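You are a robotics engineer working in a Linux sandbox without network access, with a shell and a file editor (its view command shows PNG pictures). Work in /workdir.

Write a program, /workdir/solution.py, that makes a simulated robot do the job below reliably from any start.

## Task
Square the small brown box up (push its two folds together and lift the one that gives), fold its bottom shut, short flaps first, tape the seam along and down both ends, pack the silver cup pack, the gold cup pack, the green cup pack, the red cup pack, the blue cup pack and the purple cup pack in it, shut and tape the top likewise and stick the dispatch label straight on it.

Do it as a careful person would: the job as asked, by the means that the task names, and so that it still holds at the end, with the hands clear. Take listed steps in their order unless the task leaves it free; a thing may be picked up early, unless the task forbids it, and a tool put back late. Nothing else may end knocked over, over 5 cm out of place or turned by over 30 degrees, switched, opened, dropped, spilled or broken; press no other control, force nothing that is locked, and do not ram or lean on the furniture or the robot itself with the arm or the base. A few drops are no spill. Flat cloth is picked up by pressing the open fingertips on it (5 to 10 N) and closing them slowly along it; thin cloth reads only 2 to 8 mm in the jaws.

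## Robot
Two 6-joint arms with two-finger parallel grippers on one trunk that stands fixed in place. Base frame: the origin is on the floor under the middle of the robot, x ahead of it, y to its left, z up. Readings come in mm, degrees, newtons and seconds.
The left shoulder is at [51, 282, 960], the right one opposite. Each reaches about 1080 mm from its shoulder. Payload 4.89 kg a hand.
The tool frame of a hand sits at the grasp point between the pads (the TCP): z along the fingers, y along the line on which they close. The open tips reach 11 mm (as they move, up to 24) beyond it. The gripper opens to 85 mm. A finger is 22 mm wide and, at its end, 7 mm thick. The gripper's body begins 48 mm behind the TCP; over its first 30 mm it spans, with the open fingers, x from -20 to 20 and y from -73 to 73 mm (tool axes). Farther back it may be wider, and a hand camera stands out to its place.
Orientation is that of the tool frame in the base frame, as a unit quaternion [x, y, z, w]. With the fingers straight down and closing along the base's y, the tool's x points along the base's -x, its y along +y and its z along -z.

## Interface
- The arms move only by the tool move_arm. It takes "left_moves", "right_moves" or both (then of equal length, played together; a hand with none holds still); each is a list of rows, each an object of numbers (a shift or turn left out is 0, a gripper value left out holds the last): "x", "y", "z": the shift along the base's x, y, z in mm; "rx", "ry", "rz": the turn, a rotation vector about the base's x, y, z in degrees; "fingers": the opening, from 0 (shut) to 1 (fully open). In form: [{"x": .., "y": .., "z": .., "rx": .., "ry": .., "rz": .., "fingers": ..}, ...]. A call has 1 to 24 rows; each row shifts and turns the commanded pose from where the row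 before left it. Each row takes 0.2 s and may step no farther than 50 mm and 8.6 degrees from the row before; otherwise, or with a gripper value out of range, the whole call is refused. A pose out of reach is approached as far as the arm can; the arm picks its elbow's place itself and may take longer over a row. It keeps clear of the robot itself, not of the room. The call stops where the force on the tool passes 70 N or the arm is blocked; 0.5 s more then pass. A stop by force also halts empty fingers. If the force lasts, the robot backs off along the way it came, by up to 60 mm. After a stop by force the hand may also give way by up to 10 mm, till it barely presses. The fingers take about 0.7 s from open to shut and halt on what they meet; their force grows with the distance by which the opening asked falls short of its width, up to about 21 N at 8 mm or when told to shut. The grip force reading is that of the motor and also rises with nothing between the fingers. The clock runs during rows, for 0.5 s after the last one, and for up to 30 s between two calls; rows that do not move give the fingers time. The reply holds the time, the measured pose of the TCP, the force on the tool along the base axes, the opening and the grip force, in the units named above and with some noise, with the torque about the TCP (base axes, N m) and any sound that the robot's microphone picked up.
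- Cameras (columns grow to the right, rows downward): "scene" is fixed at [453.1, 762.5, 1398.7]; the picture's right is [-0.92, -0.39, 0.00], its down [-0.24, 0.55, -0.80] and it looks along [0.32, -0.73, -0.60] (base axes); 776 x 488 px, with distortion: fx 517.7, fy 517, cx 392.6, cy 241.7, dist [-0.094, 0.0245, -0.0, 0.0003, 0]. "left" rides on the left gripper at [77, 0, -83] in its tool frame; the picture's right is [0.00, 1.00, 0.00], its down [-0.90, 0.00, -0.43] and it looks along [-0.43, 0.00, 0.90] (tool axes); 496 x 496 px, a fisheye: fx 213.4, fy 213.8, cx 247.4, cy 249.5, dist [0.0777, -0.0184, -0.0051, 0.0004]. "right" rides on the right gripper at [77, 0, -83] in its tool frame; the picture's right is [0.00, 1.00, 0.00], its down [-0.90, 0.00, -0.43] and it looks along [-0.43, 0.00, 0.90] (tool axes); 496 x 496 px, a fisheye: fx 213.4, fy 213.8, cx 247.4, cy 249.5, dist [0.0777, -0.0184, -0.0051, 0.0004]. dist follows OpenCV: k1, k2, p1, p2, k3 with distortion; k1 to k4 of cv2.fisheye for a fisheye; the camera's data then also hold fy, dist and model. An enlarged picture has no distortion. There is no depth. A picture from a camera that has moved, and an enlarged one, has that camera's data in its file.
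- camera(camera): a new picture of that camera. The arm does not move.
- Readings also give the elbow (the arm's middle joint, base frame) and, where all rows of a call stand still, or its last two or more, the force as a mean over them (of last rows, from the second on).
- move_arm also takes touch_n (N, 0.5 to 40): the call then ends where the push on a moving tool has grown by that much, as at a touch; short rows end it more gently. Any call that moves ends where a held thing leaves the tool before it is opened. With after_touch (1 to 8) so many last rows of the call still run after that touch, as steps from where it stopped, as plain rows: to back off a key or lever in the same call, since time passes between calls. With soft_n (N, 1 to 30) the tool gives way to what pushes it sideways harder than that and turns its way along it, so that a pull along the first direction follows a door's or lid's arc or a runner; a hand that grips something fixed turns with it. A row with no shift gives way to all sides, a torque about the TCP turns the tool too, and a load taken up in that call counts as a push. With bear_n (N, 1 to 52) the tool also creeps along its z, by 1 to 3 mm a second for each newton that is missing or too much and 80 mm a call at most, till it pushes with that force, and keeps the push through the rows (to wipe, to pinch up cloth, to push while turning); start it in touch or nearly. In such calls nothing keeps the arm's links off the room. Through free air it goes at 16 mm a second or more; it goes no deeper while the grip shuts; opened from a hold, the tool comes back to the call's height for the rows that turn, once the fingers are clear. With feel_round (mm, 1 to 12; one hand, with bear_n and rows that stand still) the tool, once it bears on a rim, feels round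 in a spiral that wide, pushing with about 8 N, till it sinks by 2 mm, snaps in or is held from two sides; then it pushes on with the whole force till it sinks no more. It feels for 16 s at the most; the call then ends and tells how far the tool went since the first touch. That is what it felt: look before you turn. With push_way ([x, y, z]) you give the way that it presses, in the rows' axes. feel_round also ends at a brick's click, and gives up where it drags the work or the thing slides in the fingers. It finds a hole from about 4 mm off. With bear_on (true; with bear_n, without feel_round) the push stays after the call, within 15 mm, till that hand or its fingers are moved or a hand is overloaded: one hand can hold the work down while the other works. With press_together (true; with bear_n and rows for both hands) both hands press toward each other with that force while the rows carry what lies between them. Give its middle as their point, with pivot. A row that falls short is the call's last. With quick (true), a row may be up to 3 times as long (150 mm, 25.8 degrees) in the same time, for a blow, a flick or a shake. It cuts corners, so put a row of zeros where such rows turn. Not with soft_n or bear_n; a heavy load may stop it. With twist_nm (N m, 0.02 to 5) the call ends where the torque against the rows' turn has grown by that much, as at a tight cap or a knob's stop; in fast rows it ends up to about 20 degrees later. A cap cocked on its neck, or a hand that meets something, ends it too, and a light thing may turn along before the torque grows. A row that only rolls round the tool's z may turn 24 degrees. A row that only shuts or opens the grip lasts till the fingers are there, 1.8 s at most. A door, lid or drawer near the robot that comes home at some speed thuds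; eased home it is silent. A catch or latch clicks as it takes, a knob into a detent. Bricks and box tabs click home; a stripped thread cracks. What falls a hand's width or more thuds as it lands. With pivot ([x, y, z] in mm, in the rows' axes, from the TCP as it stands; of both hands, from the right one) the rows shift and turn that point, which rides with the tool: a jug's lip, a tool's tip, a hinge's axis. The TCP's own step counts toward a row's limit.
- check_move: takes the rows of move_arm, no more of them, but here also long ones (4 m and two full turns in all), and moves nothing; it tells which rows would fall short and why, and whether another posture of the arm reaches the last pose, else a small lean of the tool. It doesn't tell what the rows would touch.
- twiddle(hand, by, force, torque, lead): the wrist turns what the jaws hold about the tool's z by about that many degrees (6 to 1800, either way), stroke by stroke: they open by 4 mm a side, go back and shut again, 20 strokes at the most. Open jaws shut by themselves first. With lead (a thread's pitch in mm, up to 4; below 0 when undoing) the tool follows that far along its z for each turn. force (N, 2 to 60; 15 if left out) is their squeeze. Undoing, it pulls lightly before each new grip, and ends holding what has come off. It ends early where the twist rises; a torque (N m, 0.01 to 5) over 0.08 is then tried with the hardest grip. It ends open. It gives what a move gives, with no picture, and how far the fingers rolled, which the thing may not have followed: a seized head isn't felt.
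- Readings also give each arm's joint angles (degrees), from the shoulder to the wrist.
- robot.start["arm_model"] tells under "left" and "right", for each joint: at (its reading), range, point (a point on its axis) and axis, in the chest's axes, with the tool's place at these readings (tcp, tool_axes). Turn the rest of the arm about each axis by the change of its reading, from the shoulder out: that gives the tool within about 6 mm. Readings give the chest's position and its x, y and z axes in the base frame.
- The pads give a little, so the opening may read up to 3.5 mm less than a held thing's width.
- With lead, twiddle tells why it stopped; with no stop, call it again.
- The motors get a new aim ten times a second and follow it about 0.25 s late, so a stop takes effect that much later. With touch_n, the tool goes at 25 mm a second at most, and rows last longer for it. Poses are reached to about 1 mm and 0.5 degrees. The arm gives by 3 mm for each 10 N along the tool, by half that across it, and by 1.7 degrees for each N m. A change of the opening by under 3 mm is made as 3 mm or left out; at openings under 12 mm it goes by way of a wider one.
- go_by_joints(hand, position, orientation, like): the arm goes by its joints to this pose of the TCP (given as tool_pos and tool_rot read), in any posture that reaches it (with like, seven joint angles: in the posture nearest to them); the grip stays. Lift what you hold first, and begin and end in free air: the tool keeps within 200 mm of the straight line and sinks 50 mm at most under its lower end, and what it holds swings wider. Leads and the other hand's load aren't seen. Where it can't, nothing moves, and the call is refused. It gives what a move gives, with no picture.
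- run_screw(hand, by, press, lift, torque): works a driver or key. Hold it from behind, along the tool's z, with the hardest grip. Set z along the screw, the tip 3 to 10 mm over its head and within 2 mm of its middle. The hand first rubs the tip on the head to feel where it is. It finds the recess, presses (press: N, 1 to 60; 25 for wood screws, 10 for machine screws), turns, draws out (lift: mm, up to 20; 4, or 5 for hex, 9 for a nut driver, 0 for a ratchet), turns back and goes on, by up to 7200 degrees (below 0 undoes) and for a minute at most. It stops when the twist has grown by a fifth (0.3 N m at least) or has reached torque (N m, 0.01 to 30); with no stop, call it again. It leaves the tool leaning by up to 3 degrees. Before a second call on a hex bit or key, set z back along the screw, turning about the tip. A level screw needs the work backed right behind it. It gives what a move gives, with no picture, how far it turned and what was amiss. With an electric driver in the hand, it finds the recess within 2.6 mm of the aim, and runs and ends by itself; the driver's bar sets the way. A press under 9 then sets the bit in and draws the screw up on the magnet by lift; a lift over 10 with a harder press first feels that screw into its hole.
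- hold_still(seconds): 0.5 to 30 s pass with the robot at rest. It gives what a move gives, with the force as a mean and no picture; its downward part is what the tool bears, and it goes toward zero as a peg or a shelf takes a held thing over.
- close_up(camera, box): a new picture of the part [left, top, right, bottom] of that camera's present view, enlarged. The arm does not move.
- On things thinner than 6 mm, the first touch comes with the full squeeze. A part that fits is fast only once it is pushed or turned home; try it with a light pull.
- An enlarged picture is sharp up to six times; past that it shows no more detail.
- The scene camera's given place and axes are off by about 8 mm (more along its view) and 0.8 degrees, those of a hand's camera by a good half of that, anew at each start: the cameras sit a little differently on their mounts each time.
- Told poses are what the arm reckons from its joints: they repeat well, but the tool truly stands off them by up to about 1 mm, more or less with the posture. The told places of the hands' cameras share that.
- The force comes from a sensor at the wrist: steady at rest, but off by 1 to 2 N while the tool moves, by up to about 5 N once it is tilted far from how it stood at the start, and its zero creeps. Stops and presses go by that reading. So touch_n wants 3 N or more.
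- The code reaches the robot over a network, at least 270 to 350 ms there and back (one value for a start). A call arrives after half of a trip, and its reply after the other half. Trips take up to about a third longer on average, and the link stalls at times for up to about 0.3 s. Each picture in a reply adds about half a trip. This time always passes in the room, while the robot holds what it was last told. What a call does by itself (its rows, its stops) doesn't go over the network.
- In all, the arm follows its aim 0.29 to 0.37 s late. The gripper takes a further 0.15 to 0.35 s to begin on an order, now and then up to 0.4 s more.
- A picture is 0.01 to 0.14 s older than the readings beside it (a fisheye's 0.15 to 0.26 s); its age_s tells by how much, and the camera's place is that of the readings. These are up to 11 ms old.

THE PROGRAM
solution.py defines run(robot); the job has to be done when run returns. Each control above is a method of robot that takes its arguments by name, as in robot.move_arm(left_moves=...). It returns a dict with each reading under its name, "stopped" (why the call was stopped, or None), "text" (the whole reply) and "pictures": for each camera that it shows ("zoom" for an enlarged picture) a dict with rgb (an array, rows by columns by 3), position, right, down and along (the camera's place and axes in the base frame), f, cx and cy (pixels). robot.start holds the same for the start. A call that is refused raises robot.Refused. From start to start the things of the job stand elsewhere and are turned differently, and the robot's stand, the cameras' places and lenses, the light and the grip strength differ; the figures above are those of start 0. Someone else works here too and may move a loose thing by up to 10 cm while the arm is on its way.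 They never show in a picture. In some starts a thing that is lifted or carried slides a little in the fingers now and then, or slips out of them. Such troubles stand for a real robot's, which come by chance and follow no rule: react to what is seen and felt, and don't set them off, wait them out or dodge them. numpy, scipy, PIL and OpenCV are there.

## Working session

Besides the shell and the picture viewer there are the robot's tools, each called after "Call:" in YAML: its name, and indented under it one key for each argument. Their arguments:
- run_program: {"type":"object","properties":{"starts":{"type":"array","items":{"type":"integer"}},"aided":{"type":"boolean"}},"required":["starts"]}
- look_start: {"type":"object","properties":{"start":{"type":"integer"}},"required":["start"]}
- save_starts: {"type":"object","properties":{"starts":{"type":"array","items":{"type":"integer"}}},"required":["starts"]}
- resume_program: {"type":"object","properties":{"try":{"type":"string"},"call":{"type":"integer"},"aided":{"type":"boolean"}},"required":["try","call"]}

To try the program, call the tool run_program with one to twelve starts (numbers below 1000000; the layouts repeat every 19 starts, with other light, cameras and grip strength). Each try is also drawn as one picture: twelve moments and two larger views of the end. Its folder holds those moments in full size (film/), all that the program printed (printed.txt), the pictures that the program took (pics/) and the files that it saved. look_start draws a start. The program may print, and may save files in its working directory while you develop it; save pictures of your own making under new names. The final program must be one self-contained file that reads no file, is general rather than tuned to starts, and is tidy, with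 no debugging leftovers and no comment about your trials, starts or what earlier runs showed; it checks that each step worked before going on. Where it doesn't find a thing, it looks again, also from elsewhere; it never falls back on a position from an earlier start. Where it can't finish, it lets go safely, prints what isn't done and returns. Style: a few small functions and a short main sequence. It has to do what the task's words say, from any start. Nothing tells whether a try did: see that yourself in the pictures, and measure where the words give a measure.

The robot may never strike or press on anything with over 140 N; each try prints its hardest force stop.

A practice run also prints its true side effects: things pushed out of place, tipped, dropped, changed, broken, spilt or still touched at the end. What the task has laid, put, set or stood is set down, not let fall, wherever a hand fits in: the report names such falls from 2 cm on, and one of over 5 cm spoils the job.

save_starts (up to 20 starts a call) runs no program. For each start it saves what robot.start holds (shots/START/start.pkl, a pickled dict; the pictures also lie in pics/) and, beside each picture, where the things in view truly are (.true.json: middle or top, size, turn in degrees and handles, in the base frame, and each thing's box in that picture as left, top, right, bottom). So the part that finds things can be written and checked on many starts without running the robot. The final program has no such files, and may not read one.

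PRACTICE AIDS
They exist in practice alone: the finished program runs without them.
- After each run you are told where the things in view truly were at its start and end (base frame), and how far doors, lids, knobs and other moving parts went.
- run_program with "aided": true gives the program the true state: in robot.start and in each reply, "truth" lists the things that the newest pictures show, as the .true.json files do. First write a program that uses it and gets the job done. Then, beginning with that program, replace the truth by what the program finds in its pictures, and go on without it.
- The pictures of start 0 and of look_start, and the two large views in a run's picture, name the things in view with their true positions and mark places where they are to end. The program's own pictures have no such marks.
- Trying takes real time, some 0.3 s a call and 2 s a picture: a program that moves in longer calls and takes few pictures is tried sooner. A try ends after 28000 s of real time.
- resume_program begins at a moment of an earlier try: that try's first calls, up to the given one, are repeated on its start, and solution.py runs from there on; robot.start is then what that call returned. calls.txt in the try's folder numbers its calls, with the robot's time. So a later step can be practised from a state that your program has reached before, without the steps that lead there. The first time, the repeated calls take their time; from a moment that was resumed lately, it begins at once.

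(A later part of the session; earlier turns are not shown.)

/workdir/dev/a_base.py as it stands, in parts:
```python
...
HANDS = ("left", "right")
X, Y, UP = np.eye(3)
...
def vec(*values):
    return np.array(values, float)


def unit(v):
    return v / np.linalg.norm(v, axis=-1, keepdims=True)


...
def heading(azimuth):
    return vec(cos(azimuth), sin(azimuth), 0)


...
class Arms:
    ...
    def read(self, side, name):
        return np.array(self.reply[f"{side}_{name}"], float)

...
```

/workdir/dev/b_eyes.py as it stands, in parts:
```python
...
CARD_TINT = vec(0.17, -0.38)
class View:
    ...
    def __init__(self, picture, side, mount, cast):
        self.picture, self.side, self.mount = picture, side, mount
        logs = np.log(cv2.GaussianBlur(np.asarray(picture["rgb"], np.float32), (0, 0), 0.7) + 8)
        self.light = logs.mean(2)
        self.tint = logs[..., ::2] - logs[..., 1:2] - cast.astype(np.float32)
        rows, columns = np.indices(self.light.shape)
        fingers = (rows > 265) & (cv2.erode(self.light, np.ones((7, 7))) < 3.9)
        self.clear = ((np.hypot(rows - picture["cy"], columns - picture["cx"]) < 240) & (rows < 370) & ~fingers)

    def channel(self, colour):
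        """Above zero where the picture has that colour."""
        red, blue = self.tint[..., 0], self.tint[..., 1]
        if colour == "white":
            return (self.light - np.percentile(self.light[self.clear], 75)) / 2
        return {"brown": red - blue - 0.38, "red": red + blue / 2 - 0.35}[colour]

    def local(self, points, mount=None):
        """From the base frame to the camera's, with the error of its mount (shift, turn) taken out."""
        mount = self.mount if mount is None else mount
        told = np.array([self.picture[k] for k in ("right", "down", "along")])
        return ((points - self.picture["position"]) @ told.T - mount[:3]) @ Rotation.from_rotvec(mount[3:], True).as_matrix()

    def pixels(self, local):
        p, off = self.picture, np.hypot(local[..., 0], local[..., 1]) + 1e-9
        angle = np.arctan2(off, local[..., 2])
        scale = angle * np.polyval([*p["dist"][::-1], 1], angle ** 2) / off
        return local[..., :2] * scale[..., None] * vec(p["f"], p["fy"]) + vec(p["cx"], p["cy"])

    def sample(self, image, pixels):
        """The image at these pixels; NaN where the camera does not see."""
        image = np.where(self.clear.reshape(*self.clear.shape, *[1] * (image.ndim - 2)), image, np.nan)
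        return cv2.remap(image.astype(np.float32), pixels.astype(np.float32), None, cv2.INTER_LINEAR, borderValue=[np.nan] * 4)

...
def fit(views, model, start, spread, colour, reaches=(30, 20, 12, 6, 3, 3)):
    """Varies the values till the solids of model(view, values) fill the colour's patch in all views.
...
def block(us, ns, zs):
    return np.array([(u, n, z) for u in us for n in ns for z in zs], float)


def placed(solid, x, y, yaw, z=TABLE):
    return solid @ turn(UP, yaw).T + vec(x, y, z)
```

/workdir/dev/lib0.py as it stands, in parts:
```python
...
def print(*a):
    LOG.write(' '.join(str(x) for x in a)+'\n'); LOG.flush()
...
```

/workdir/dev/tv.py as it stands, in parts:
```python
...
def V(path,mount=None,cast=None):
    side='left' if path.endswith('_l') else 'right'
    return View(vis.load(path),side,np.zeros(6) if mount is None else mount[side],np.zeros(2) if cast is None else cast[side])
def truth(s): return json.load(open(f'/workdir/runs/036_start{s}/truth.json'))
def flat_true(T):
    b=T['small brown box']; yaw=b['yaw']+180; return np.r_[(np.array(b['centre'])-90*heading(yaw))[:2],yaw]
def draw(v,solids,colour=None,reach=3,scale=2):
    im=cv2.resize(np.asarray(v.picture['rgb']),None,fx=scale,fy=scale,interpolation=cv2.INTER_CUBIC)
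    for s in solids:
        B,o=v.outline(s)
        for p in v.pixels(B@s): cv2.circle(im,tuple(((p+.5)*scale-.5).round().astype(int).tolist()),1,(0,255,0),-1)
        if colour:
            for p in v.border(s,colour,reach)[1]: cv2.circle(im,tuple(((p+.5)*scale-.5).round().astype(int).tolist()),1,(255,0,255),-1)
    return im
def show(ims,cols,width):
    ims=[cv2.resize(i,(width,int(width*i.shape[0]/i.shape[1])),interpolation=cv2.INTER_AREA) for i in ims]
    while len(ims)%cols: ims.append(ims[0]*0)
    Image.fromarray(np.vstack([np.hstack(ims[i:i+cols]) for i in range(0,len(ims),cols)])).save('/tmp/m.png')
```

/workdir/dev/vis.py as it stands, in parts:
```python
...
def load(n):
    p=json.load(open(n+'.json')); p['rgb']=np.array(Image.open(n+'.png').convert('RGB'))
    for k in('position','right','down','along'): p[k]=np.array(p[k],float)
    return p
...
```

View /tmp/m.png

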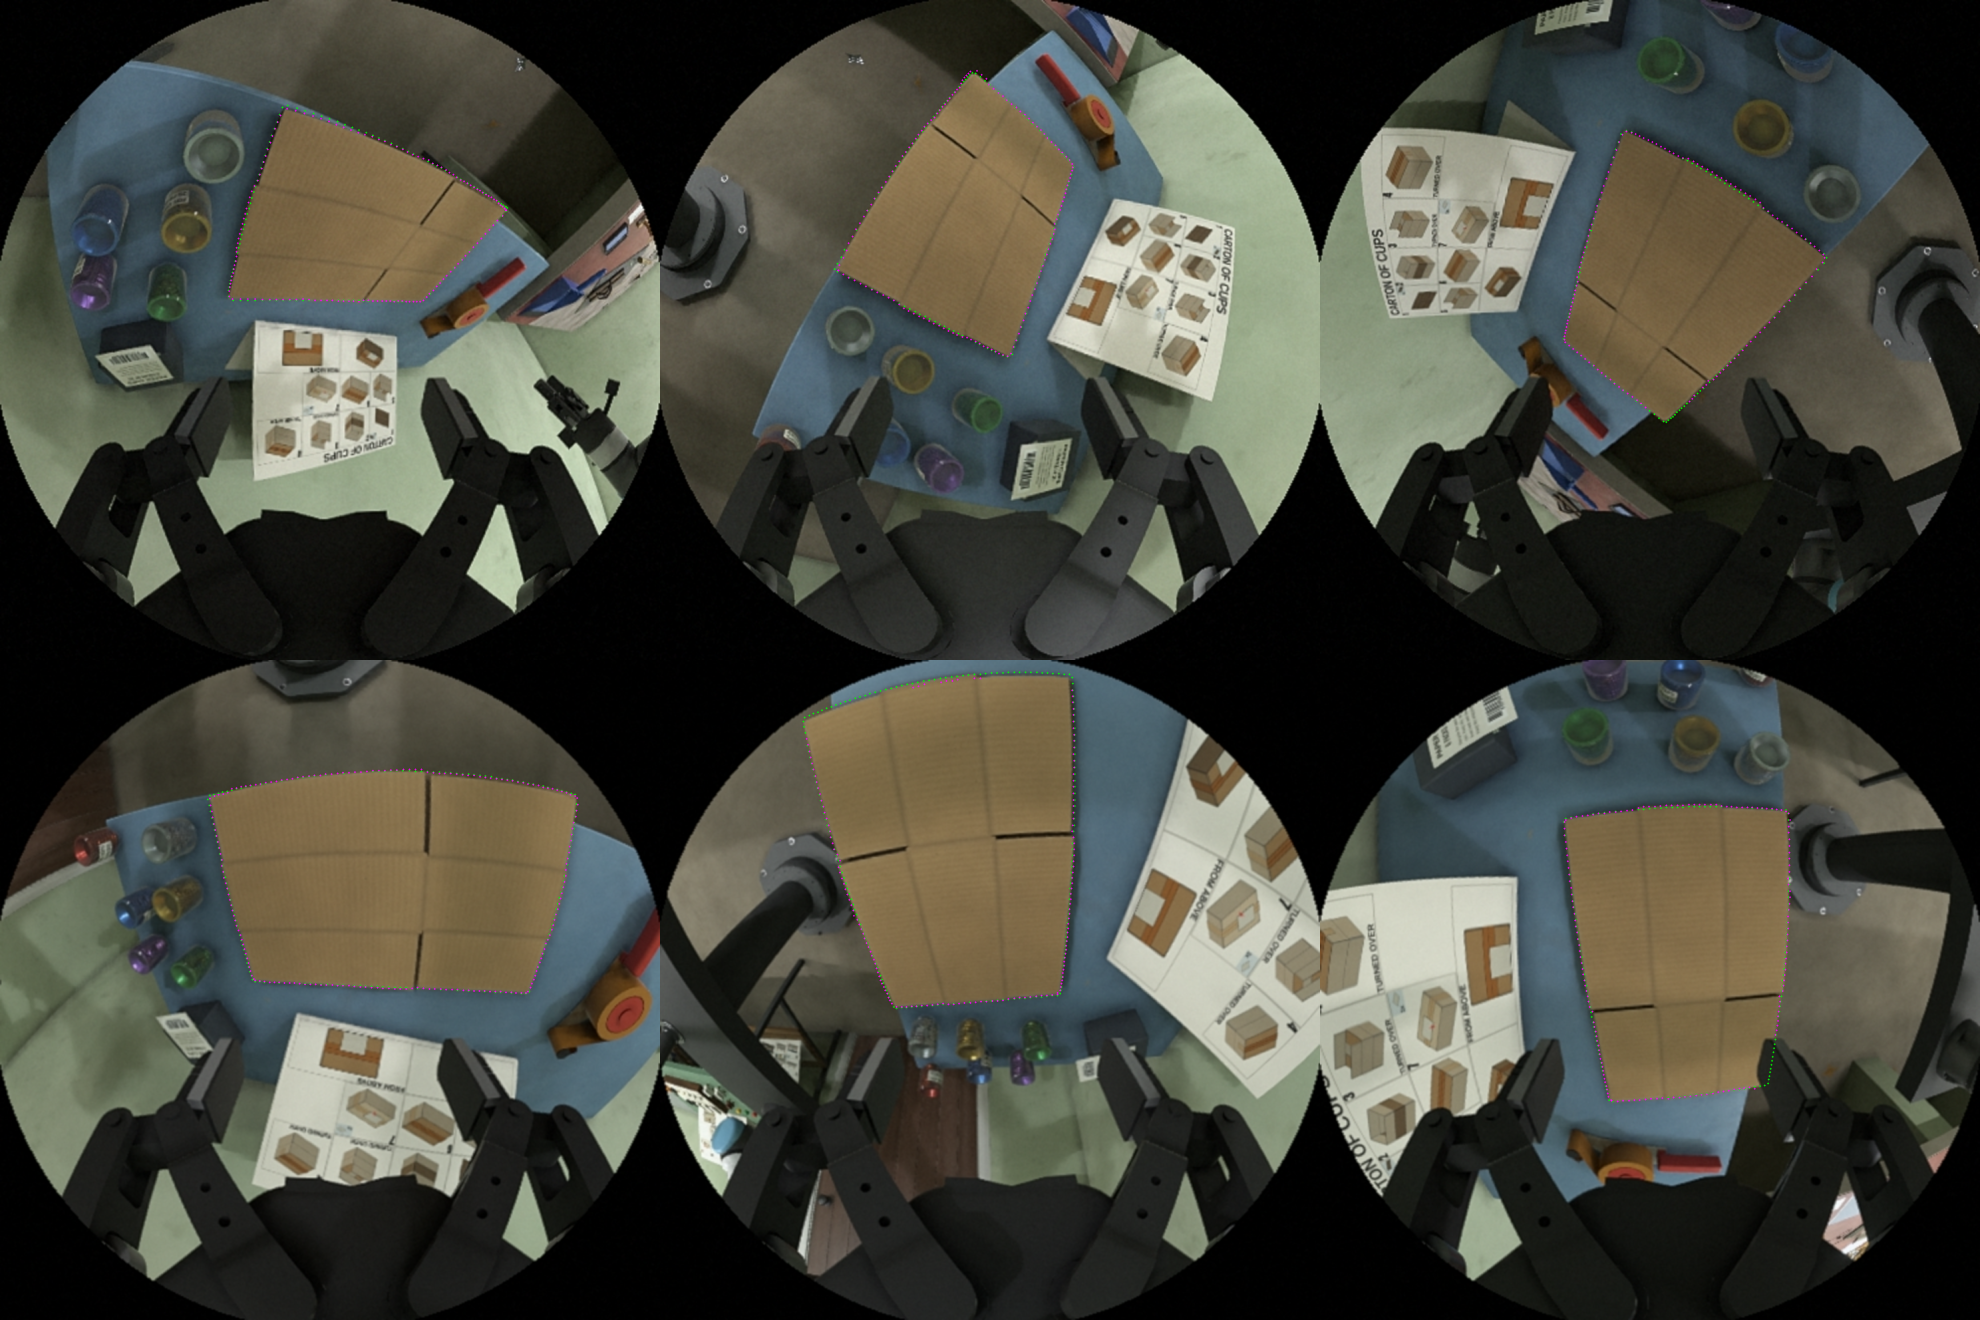

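```bash
cd /workdir/dev; cat >> b_eyes.py <<'EOF'


def disc(radius, zs=(0,)):
    return np.array([radius * heading(a) + z * UP for a in range(0, 360, 15) for z in zs])


FLAT_BOX = np.vstack([block([-218], [-141.5, 141.5], [0, 14]), block([218], [-141.5, 141.5], [0, 4])])
RED_PARTS = [block([-60, 72], [-11, 11], [-16, 16]), disc(37, [25]) + vec(129, 25, 0)]
LABEL = block([-57, 57], [-45.5, 45.5], [0])


def level_grid(middle, half, step):
    """Points on the level plane through the middle: x grows with the column, y with the row."""
    xs, ys = np.meshgrid(*[np.arange(-h, h + 1, step) for h in half])
    return middle + np.dstack([xs, ys, 0 * xs])


def search(view, solids, colour, middle, half, yaws, step=4):
    """The (x, y, yaw) near the middle at which the solids, seen from above, best match a patch of the colour."""
    size = int(np.abs(np.vstack(solids)[:, :2]).max() * 1.25 / step) + 6
    grid = level_grid(middle, np.add(half, size * step), step)
    patch = view.sample(view.channel(colour), view.pixels(view.local(grid)))
    patch, best = np.nan_to_num(np.clip(8 * patch, -1, 1)), []
    for yaw in yaws:
        shape = np.zeros((2 * size + 1, 2 * size + 1), np.float32)
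        for solid in solids:
            cv2.fillConvexPoly(shape, cv2.convexHull(np.int32(placed(solid, 0, 0, yaw)[:, :2] / step + size + 0.5)), 1)
        band = cv2.dilate(shape, np.ones((9, 9))) - shape
        match = cv2.matchTemplate(patch, shape / shape.sum() - band / band.sum(), cv2.TM_CCORR)
        row, column = np.unravel_index(match.argmax(), match.shape)
        best.append((match.max(), *grid[row + size, column + size, :2], yaw))
    return vec(*max(best)[1:])


CUP_TINTS = {"silver": (-0.09, -0.12), "gold": (0.07, -0.44), "green": (-0.33, -0.37),
             "red": (0.36, -0.16), "blue": (-0.21, 0.15), "purple": (0.10, 0.19)}


def round_tops(view, grid):
    """For each point of a 1 mm grid, how much of a cup pack's rim shows round it and the tint within."""
    top = view.sample(np.dstack([3 * view.tint, view.light]), view.pixels(view.local(grid)))
    slopes = [np.nan_to_num(cv2.Sobel(cv2.GaussianBlur(top, (0, 0), 1), -1, *way) / 8) for way in ((1, 0), (0, 1))]
    rim = np.zeros(grid.shape[:2], np.float32)
    for c, s, _ in [heading(a) for a in range(0, 360, 10)]:
        fall = np.linalg.norm(c * slopes[0] + s * slopes[1], axis=2) - np.linalg.norm(c * slopes[1] - s * slopes[0], axis=2)
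        back = np.array([[1, 0, -25.3 * c], [0, 1, -25.3 * s]])
        rim += cv2.warpAffine(np.tanh(fall / 0.05), back, grid.shape[1::-1]) / 36
    within = cv2.circle(np.zeros((45, 45), np.float32), (22, 22), 22, 1, -1)
    return rim, cv2.filter2D(np.nan_to_num(top[..., :2] / 3), -1, within / within.sum())


def spot_cups(views, colours, middle, half):
    """For each colour the likeliest place of that pack's top on the level of the middle, and how likely it is."""
    grid = level_grid(middle, np.add(half, 30), 1)
    tops, spots = [round_tops(view, grid) for view in views], {}
    for colour in colours:
        likely = np.max([rim - 3 * np.linalg.norm(tint - CUP_TINTS[colour], axis=2) for rim, tint in tops], 0)
        spots[colour] = grid[np.unravel_index(likely.argmax(), likely.shape)], likely.max()
    return spots
EOF
cat > t3.py <<'EOF'
from tv import *
import pickle
CAL={}
for s in S:
    T=truth(s); t=flat_true(T); d=f'/workdir/runs/036_start{s}/'
    views=[V(d+n) for n in ('s0_r','s1_r','s2_r','s3_l','s4_l','s5_l')]
    g=search(views[3],[FLAT_BOX],'brown',vec(750,200,748),(170,220),range(50,131,5))
    model=lambda v,q:[v.local(placed(FLAT_BOX,*q[:3]),q[3:9] if v.side=='left' else q[9:15])]
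    q,sh=fit(views,model,[*g,*[0]*12],[100,100,30]+[4,4,4,.4,.4,.4]*2,'brown')
    M={'left':q[3:9],'right':q[9:15]}
    cast={h:np.nanmedian(np.concatenate([v.sample(v.tint,v.pixels(v.local(level_grid(vec(*q[:2],748),(110,110),10)))).reshape(-1,2) for v in views if v.side==h]),0)-CARD_TINT for h in HANDS}
    CAL[s]=M,cast
    print(s,'search err',g-t,'fit',q[:3]-t,round(sh,2),'cast',100*cast['left'],100*cast['right'])
    g=T['red tape gun']; gt=np.r_[g['handles'][0][:2],g['yaw']]
    v=V(d+'s0_l',M,cast); g=search(v,RED_PARTS,'red',vec(720,590,788),(200,220),range(-70,51,6))
    out=['  gun search',g-gt]
    for n in ('s0_l','g0_l','g1_l'):
        v=V(d+n,M,cast); q,sh=fit([v],lambda v,q:[v.local(placed(p,*q,769)) for p in RED_PARTS],g,[50,50,20],'red',(12,6,3,3)); out+=[n,q-gt,round(sh,2)]
    print(*out)
    l=T['dispatch label']; lt=np.r_[l['centre'][:2],l['yaw']+90]; out=['  label']
    for n in ('s4_r','l0_r'):
        v=V(d+n,M,cast); g=search(v,[LABEL],'white',vec(1000,-120,815),(130,170),range(-48,49,6))
        q,sh=fit([v],lambda v,q:[v.local(placed(LABEL,*q,815))],g,[50,50,20],'white',(6,3,3)); out+=[n,g-lt,q-lt,round(sh,2)]
    print(*out)
    for names in (['s3_r'],['s4_r'],['s5_r']):
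        sp=spot_cups([V(d+n,M,cast) for n in names],CUP_TINTS,vec(790,-150,808),(260,220))
        TT={x['name']:x for x in json.load(open(d+names[0]+'.true.json'))}
        print('  ',names,*['%s %s %.2f'%(k[:3],(p-(TT.get(k+' cup pack') or T[k+' cup pack'])['centre'])[:2],l) for k,(p,l) in sp.items()])
    out=['   near']
    for n,k in (('c0_r','silver'),('c1_r','blue'),('c2_r','red'),('c3_r','red')):
        TT={x['name']:x for x in json.load(open(d+n+'.true.json'))}; c=vec(*TT[k+' cup pack']['centre'][:2],808)
        p,l=spot_cups([V(d+n,M,cast)],[k],c,(120,120))[k]; out+=[n,(p-c)[:2],round(l,2)]
    print(*out)
pickle.dump(CAL,open('/tmp/cal.pkl','wb'))
EOF
time ./py t3.py
```

```text
38 search err [ 5.7 -6.1  0. ] fit [-0.8 -0.5 -0. ] 0.98 cast [ 3.5 -1.1] [-0.9  0.1]
  gun search [-2. -5.  3.] s0_l [-2.1 -2.3  1. ] 0.99 g0_l [-3.6  0.6  0.8] 0.82 g1_l [-0.8 -2.   0.5] 0.48
  label s4_r [-4. -2. -4.] [-5.2 -1.1 -0. ] 1.0 l0_r [-4. -2. -4.] [-6.  -0.7 -0.4] 1.0
   ['s3_r'] sil [-3. -3.] 0.92 gol [-333.  178.] 0.11 gre [-11.  -4.] 0.81 red [0. 0.] 0.95 blu [-4. -1.] 0.72 pur [-6.  0.] 0.86
   ['s4_r'] sil [-1. -1.] 0.91 gol [-8.  1.] 0.81 gre [-4.  0.] 0.95 red [3. 0.] 0.65 blu [-1.  0.] 0.85 pur [-4.  0.] 0.98
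   ['s5_r'] sil [ 0. -4.] 0.94 gol [-7. -3.] 0.88 gre [-2. -6.] 0.97 red [ 2. -3.] 0.94 blu [ 0. -3.] 0.85 pur [-3. -4.] 0.88
   near c0_r [-4. -2.] 0.95 c1_r [-7. -3.] 0.77 c2_r [-3. -1.] 0.9 c3_r [-5.  0.] 0.72
40 search err [-0.8  3.7  0. ] fit [ 1.5  2.1 -0.4] 0.97 cast [-0.7  1.7] [0.1 2.5]
  gun search [ 4. -6.  6.] s0_l [ 1.3 -0.2  1.1] 0.99 g0_l [-0.7  0.8  1. ] 0.83 g1_l [ 1.6 -0.9  0.7] 0.5
  label s4_r [-1. -2. -2.] [-2.  -2.  -0.3] 0.98 l0_r [-1. -2. -2.] [-0.5 -0.7 -0.6] 0.98
   ['s3_r'] sil [ 3. -3.] 0.95 gol [ 0. -3.] 0.89 gre [-15. -14.] 0.15 red [3. 1.] 0.99 blu [ 1. -2.] 0.73 pur [-4.  0.] 0.82
   ['s4_r'] sil [308. -47.] 0.38 gol [ 4. -2.] 0.99 gre [ 2. -4.] 0.97 red [ 98. 153.] -0.20 blu [ 3. -1.] 0.87 pur [-1. -1.] 0.87
   ['s5_r'] sil [-112. -188.] 0.39 gol [109.  57.] -0.07 gre [ 2. -9.] 0.23 red [ 6. -1.] 0.98 blu [ 3. -2.] 0.80 pur [ 0. -2.] 0.80
   near c0_r [-1. -1.] 0.87 c1_r [-1. -1.] 0.75 c2_r [-1.  0.] 0.87 c3_r [-2. -3.] 0.51
42 search err [ -7.2 -10.3   0. ] fit [ 0.6  1.4 -0.1] 0.97 cast [ 0.2 -3. ] [-0.9  0.6]
  gun search [ 4. -3.  0.] s0_l [1.8 0.3 0.7] 1.0 g0_l [ 3.4 -1.1  0.5] 0.92 g1_l [ 3.3 -0.8  0.8] 0.79
  label s4_r [-2. -2.  1.] [-2.6 -1.7  0.9] 1.0 l0_r [-2. -2. -5.] [-2.1 -0.8  0.4] 0.98
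   ['s3_r'] sil [ 0. -4.] 0.89 gol [-2. -4.] 0.97 gre [-6. -2.] 0.72 red [1. 0.] 0.96 blu [-1. -1.] 0.81 pur [-8. -1.] 0.79
   ['s4_r'] sil [ 2. -3.] 0.77 gol [ 1. -1.] 0.95 gre [-4. -3.] 0.90 red [ 0. -1.] 0.98 blu [2. 0.] 0.82 pur [-4. -1.] 0.94
   ['s5_r'] sil [ 4. -4.] 0.66 gol [ 0. -4.] 0.90 gre [ 0. -4.] 0.89 red [ 4. -4.] 0.82 blu [ 2. -1.] 0.82 pur [-3. -2.] 0.88
   near c0_r [-1. -2.] 0.82 c1_r [-1. -2.] 0.68 c2_r [-6. -2.] 0.82 c3_r [-7. -3.] 0.78
46 search err [ -0.7 -10.1   0. ] fit [ 0.7  0.3 -0.5] 0.99 cast [ 5.7 -3.2] [ 4. -1.]
  gun search [ 2.  3. -2.] s0_l [0.9 0.1 0.2] 1.0 g0_l [0.8 0.2 0.2] 0.87 g1_l [ 3.3  0.7 -1.3] 0.65
  label s4_r [-2. -3. -1.] [-4.8 -1.6  0.5] 1.0 l0_r [-2.  1.  5.] [-3.9 -1.2  0.4] 0.94
   ['s3_r'] sil [-1. -4.] 0.88 gol [-3.  0.] 0.89 gre [-9. -5.] 0.91 red [-1. -2.] 0.97 blu [-4. -2.] 0.65 pur [-9.  2.] 0.68
   ['s4_r'] sil [ 0. -4.] 0.87 gol [1. 0.] 0.94 gre [-4. -4.] 0.92 red [13. -2.] 0.58 blu [ 0. -1.] 0.75 pur [-3.  1.] 0.91
   ['s5_r'] sil [ 1. -4.] 0.77 gol [-1.  0.] 0.96 gre [-3. -7.] 0.90 red [ 0. -2.] 0.93 blu [ 0. -3.] 0.75 pur [-4. -1.] 0.88
   near c0_r [-2. -3.] 0.94 c1_r [-3. -2.] 0.76 c2_r [-3. -1.] 0.96 c3_r [-4. -1.] 0.9
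48 search err [-6.2 -1.5  1. ] fit [ 0.8  1.9 -0.1] 1.0 cast [ 5.4 -1.7] [ 0.4 -0.1]
  gun search [2. 2. 1.] s0_l [0.8 1.8 0.2] 1.0 g0_l [1.3 1.8 0.6] 0.86 g1_l [1.6 2.4 1.6] 0.56
  label s4_r [-5.  0. -1.] [-4.   1.9  0. ] 0.97 l0_r [-5.  0. -1.] [-2.9  0.9  0.1] 0.97
   ['s3_r'] sil [-1. -2.] 0.85 gol [-13.   1.] 0.62 gre [1. 2.] 0.95 red [-5.  3.] 0.82 blu [-2.  3.] 0.67 pur [-3.  1.] 0.84
   ['s4_r'] sil [ 6. -3.] 0.83 gol [-4.  3.] 0.94 gre [6. 5.] 0.92 red [-1.  5.] 0.81 blu [0. 4.] 0.78 pur [-2.  1.] 0.85
   ['s5_r'] sil [ 1. -2.] 0.76 gol [-5.  0.] 0.94 gre [3. 0.] 0.84 red [-3.  2.] 0.86 blu [0. 1.] 0.76 pur [-2. -1.] 0.84
   near c0_r [-2.  0.] 0.94 c1_r [-7.  0.] 0.73 c2_r [-2.  1.] 0.87 c3_r [-4. -1.] 0.37
50 search err [ 0.3  6.4 -2. ] fit [ 0.7  2.1 -0.1] 0.99 cast [ 0.5 -2.6] [ 2.9 -3.8]
  gun search [4. 2. 1.] s0_l [1.3 1.4 0.4] 0.98 g0_l [ 2.4 -0.4  0.6] 0.89 g1_l [2.  0.2 1.5] 0.7
  label s4_r [-11.   2.   8.] [-4.8 -0.1  0.4] 0.43 l0_r [-3.  2.  2.] [-4.5 -0.5  0.3] 0.97
   ['s3_r'] sil [-5. -3.] 0.81 gol [-6. -1.] 0.95 gre [-8. -5.] 0.41 red [-2.  1.] 0.97 blu [-3.  0.] 0.76 pur [-6.  1.] 0.82
   ['s4_r'] sil [ 5. -1.] 0.79 gol [-3. -2.] 0.97 gre [-4.  0.] 0.92 red [1. 2.] 0.96 blu [-1.  2.] 0.90 pur [-4.  2.] 0.86
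   ['s5_r'] sil [ 2. -3.] 0.79 gol [ 3. -4.] 0.94 gre [-3. -3.] 0.91 red [ 3. -1.] 1.00 blu [ 0. -3.] 0.83 pur [-3. -1.] 0.91
   near c0_r [-4. -2.] 0.82 c1_r [-4. -2.] 0.82 c2_r [-6. -2.] 0.94 c3_r [-7. -1.] 0.31
51 search err [-1.8 -9.7  1. ] fit [ 0.2 -0.6  0.3] 0.99 cast [-2.9  5. ] [1.  2.2]
  gun search [ 3. -6.  1.] s0_l [-0.7 -2.5  0.6] 1.0 g0_l [-1.3 -1.3  0.6] 0.9 g1_l [-1.6 -1.2  0.7] 0.77
  label s4_r [-3.  1.  1.] [-5.1 -0.2  0.1] 1.0 l0_r [-3.  1.  1.] [-5.3 -0.2 -0. ] 0.98
   ['s3_r'] sil [-3. -6.] 0.75 gol [-5. -5.] 0.96 gre [-8.  1.] 0.91 red [-2.  0.] 0.98 blu [-4.  0.] 0.61 pur [-9. -4.] 0.67
   ['s4_r'] sil [0. 0.] 0.53 gol [-1.  1.] 0.98 gre [-4.  4.] 0.91 red [1. 2.] 0.98 blu [-1.  1.] 0.76 pur [-7. -3.] 0.73
   ['s5_r'] sil [-1. -4.] 0.82 gol [-4. -7.] 0.85 gre [-4. -2.] 0.95 red [ 1. -3.] 0.98 blu [-2. -3.] 0.85 pur [-6. -7.] 0.67
   near c0_r [-5.  0.] 0.75 c1_r [-3. -1.] 0.83 c2_r [-3.  0.] 0.96 c3_r [-5.  1.] 0.64
53 search err [-6.3 -1.1  3. ] fit [1.3 2.6 0.3] 0.99 cast [-1.2  2.7] [ 0.1 -1.6]
  gun search [ 2. 10. -3.] s0_l [0.4 3.4 0.8] 1.0 g0_l [-1.4  1.5  1.2] 0.84 g1_l [0.7 0.7 0.9] 0.49
  label s4_r [-11.   7.   3.] [-11.   7.   3.] 0.0 l0_r [-3. -1. -3.] [-2.9  0.6 -0.3] 0.98
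   ['s3_r'] sil [-4.  2.] 0.94 gol [-1. -1.] 0.91 gre [-3. -3.] 0.31 red [0. 0.] 1.00 blu [-2.  4.] 0.67 pur [-11.   2.] 0.78
   ['s4_r'] sil [0. 3.] 0.88 gol [ 2. -1.] 0.92 gre [-7.  1.] 0.93 red [0. 3.] 0.93 blu [3. 6.] 0.78 pur [-5.  4.] 0.86
   ['s5_r'] sil [0. 1.] 0.89 gol [ 1. -4.] 0.77 gre [-7. -3.] 0.94 red [ 2. -2.] 0.97 blu [1. 1.] 0.69 pur [-5.  0.] 0.88
   near c0_r [-3.  0.] 0.81 c1_r [-3.  1.] 0.61 c2_r [-2.  1.] 0.94 c3_r [-5. -2.] 0.34
real	1m1.758s
user	1m4.474s
sys	0m3.462s
```

```bash
cd /workdir/dev; python3 - <<'EOF'
s=open('b_eyes.py').read()
s=s.replace('''        fingers = (rows > 265) & (cv2.erode(self.light, np.ones((7, 7))) < 3.9)
        self.clear = ((np.hypot(rows - picture["cy"], columns - picture["cx"]) < 240) & (rows < 370) & ~fingers)
''','''        self.clear = (np.hypot(rows - picture["cy"], columns - picture["cx"]) < 240) & (rows < 385)
''')
s=s.replace('''            return (self.light - np.percentile(self.light[self.clear], 75)) / 2
''','''            return (self.light - np.maximum(cv2.dilate(self.light, np.ones((31, 31))), 4.7) + 0.3) / 2
''')
s=s.replace('25.3','RIM').replace('CUP_TINTS = ','RIM = 25.3\nCUP_TINTS = ',1)
open('b_eyes.py','w').write(s)
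EOF
cat > t4.py <<'EOF'
import tv
from tv import *
import pickle
CAL=pickle.load(open('/tmp/cal.pkl','rb'))
items=[]
for s in S:
    T=truth(s); d=f'/workdir/runs/036_start{s}/'; M,cast=CAL[s]
    for n in ('s3_r','s4_r','s5_r','c0_r','c1_r','c2_r'):
        v=V(d+n,M,cast); TT={x['name']:x for x in json.load(open(d+n+'.true.json'))}
        for k in CUP_TINTS:
            if k+' cup pack' not in TT: continue
            c=vec(*TT[k+' cup pack']['centre'][:2],808); r=c-v.picture['position']; t=np.hypot(*r[:2])/-r[2]
            px=v.pixels(v.local(c))
            if t<0.9 and px[1]<265 and np.hypot(*(px-248))<200: items.append((v,k,c,unit(r[:2]),t,n[0]))
print(len(items))
for z,R in ((808,25.3),(804,25.3),(804,24.3),(802,24.5),(804,23.3),(800,25)):
    tv.RIM=R; E=[]
    for v,k,c,u,t,n in items:
        p,l=spot_cups([v],[k],vec(*c[:2],z),(10,10))[k]; e=(p-c)[:2]; E.append((e@u,e[0]*u[1]-e[1]*u[0],t,l,n=='c'))
    E=np.array(E); near=E[:,4]>0
    print(z,R,'radial far %.1f+-%.1f near %.1f+-%.1f tang %.1f'%(E[~near,0].mean(),E[~near,0].std(),E[near,0].mean(),E[near,0].std(),E[:,1].std()),'score',np.percentile(E[:,3],[0,5,50]).round(2)*100,'max',np.hypot(E[:,0],E[:,1]).max().round(1))
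for s in S:
    T=truth(s); d=f'/workdir/runs/036_start{s}/'; M,cast=CAL[s]
    l=T['dispatch label']; lt=np.r_[l['centre'][:2],l['yaw']+90]; out=['  label']
    for n in ('s4_r','s5_r','l0_r'):
        v=V(d+n,M,cast); g=search(v,[LABEL],'white',vec(1000,-120,815),(130,170),range(-48,49,6))
        q,sh=fit([v],lambda v,q:[v.local(placed(LABEL,*q,815))],g,[50,50,20],'white',(8,4,3,3)); out+=[n,q-lt,round(sh,2)]
    vs=[V(d+n,M,cast) for n in ('s4_r','s5_r','l0_r')]
    q,sh=fit(vs,lambda v,q:[v.local(placed(block([-q[4],q[4]],[-q[5],q[5]],[0]),*q[:4]))],[*lt,815,57,45.5],[50,50,20,20,9,9],'white',(6,4,3,3))
    print(*out,'free',q[:3]-lt,q[3:])
EOF
time ./py t4.py
```

```text
146
808 25.3 radial far -3.2+-2.1 near -2.7+-1.9 tang 1.5 score [61. 72. 89.] max 10.3
804 25.3 radial far -1.4+-1.6 near -0.6+-1.6 tang 1.6 score [59. 74. 89.] max 6.7
804 24.3 radial far -1.5+-1.8 near -0.8+-1.8 tang 1.6 score [56. 73. 88.] max 6.7
802 24.5 radial far -0.5+-1.7 near 0.8+-1.8 tang 1.7 score [56. 73. 88.] max 6.3
804 23.3 radial far -1.1+-2.3 near 1.0+-2.3 tang 1.9 score [60. 74. 87.] max 6.3
800 25 radial far 0.5+-1.8 near 1.5+-1.6 tang 1.6 score [57. 73. 89.] max 8.1
  label s4_r [-4.9 -1.3 -0.3] 1.0 s5_r [-3.3 -2.7 -0.5] 1.0 l0_r [-6.  -0.7 -0.4] 1.0 free [-0.5 -0.6 -0.4] [812.2  59.6  46.6]
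  label s4_r [-1.8 -2.  -0.4] 1.0 s5_r [-1.5 -3.2 -0.3] 1.0 l0_r [-0.5 -0.7 -0.6] 0.98 free [ 1.7 -0.8 -0.5] [813.8  58.8  46.2]
  label s4_r [-3.  -2.3  0.5] 1.0 s5_r [-2.2 -2.9  0.7] 1.0 l0_r [-2.1 -0.9  0.4] 0.98 free [ 1.5 -1.2  0.4] [813.2  59.1  46.7]
  label s4_r [-4.6 -2.   0.2] 1.0 s5_r [-4.7 -2.5  0.4] 1.0 l0_r [-4.2 -1.5  0.3] 0.98 free [-2.5 -1.3  0.3] [815.   59.3  46.6]
  label s4_r [-3.6  1.3 -0.2] 1.0 s5_r [-4.5  1.  -0. ] 0.96 l0_r [-3.   0.8  0. ] 0.98 free [-2.8  1.2  0. ] [815.9  58.8  45.8]
  label s4_r [-3.8 -0.6 -0.1] 1.0 s5_r [-3.3 -2.3  0.1] 1.0 l0_r [-4.4 -0.5  0.3] 0.98 free [ 2.5 -0.   0.1] [811.1  60.1  46.7]
  label s4_r [-5.1 -0.3  0.1] 0.98 s5_r [-5.3 -2.7  0.1] 1.0 l0_r [-5.6 -0.4 -0.2] 0.98 free [-0.4 -0.5 -0. ] [812.7  60.1  47. ]
  label s4_r [-5.  -0.1 -0.2] 1.0 s5_r [-4.6 -1.6 -0.1] 1.0 l0_r [-2.9  0.6 -0.3] 0.98 free [ 2.9  0.5 -0.3] [811.9  60.   46.5]
real	0m44.339s
user	0m35.388s
sys	0m0.761s
```

```bash
cd /workdir/dev; cat > t5.py <<'EOF'
import tv
from tv import *
import pickle
CAL=pickle.load(open('/tmp/cal.pkl','rb'))
def parts(a,b,w,h,r,zc,hx,hy,hr,hz):
    k=r*(1-0.707)
    H=np.vstack([block([a+x,b-x],[-w+y,w-y],[zc-h+z,zc+h-z]) for x,y,z in((0,r,r),(r,0,r),(r,r,0),(k,k,r),(k,r,k),(r,k,k))])
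    return [H,disc(hr,[hz])+vec(hx,hy,0)]
ims=[]; Q=[]
for s in S:
    T=truth(s); d=f'/workdir/runs/036_start{s}/'; M,cast=CAL[s]
    g=T['red tape gun']; gt=np.r_[g['handles'][0][:2],g['yaw']]
    vs=[V(d+n,M,cast) for n in ('s0_l','g0_l','g1_l','s3_l')]
    model=lambda v,q:[v.local(placed(p,*q[:3],769)) for p in parts(*q[3:])]
    q,sh=fit(vs,model,[*gt,-60,72,11,16,4,0,129,25,37,25],[.5,.5,.3]+[5]*10,'red',(12,6,3,3,3))
    print(s,q[:3]-gt,q[3:],round(sh,2)); Q.append(q[3:])
    if s==40: ims+=[draw(v,model(v,q),'red',scale=3)[:1000,250:1250] for v in vs[:3]]
    TT={x['name']:x for x in json.load(open(d+'c0_r.true.json'))}; T0={x['name']:x for x in json.load(open(d+'s5_r.true.json'))}
    if s==51: print([(T0[k]['centre'],TT[k]['centre'],T[k]['centre']) for k in ['silver cup pack']])
print(np.mean(Q,0))
ims.append(cv2.resize(vis.load('/workdir/runs/030_start20/b_l')['rgb'],(1000,1000)))
show(ims,2,800)
EOF
./py t5.py
```

```text
38 [-0.7 -1.1 -0. ] [-59.8  71.1  10.8  17.1   4.9  -3.4 129.1  27.2  36.7  22.1] 1.0
40 [0.2 0.8 0.4] [-58.6  72.7  10.7  15.9   5.   -1.6 131.2  27.   36.9  22.4] 1.0
42 [ 0.  -0.3 -0.1] [-56.7  73.1  10.6  16.6   5.1   0.6 130.8  26.9  36.   24.5] 1.0
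46 [ 0.1  0.1 -0.4] [-57.1  75.3  10.9  17.    5.2  -3.8 131.1  27.   36.3  22.5] 1.0
48 [ 0.2  2.3 -0.3] [-58.9  72.7  10.6  17.3   4.7  -3.5 129.8  26.5  36.7  23.1] 1.0
50 [0.1 0.3 0.1] [-58.1  73.4  10.6  17.2   5.2  -1.3 131.3  26.4  36.4  23.6] 1.0
51 [-0.7 -1.5 -0.1] [-61.3  70.5  10.7  16.3   5.2  -0.2 128.9  26.7  37.   24.4] 1.0
[([647.0, -120.0, 774.0], [690.0, -158.0, 774.0], [690.0, -158.0, 774.0])]
53 [-0.2  1.8  0.5] [-59.5  72.   10.6  16.5   5.   -2.  130.3  27.   37.2  22.8] 1.0
[-58.8  72.6  10.7  16.7   5.   -1.9 130.3  26.8  36.7  23.2]
```

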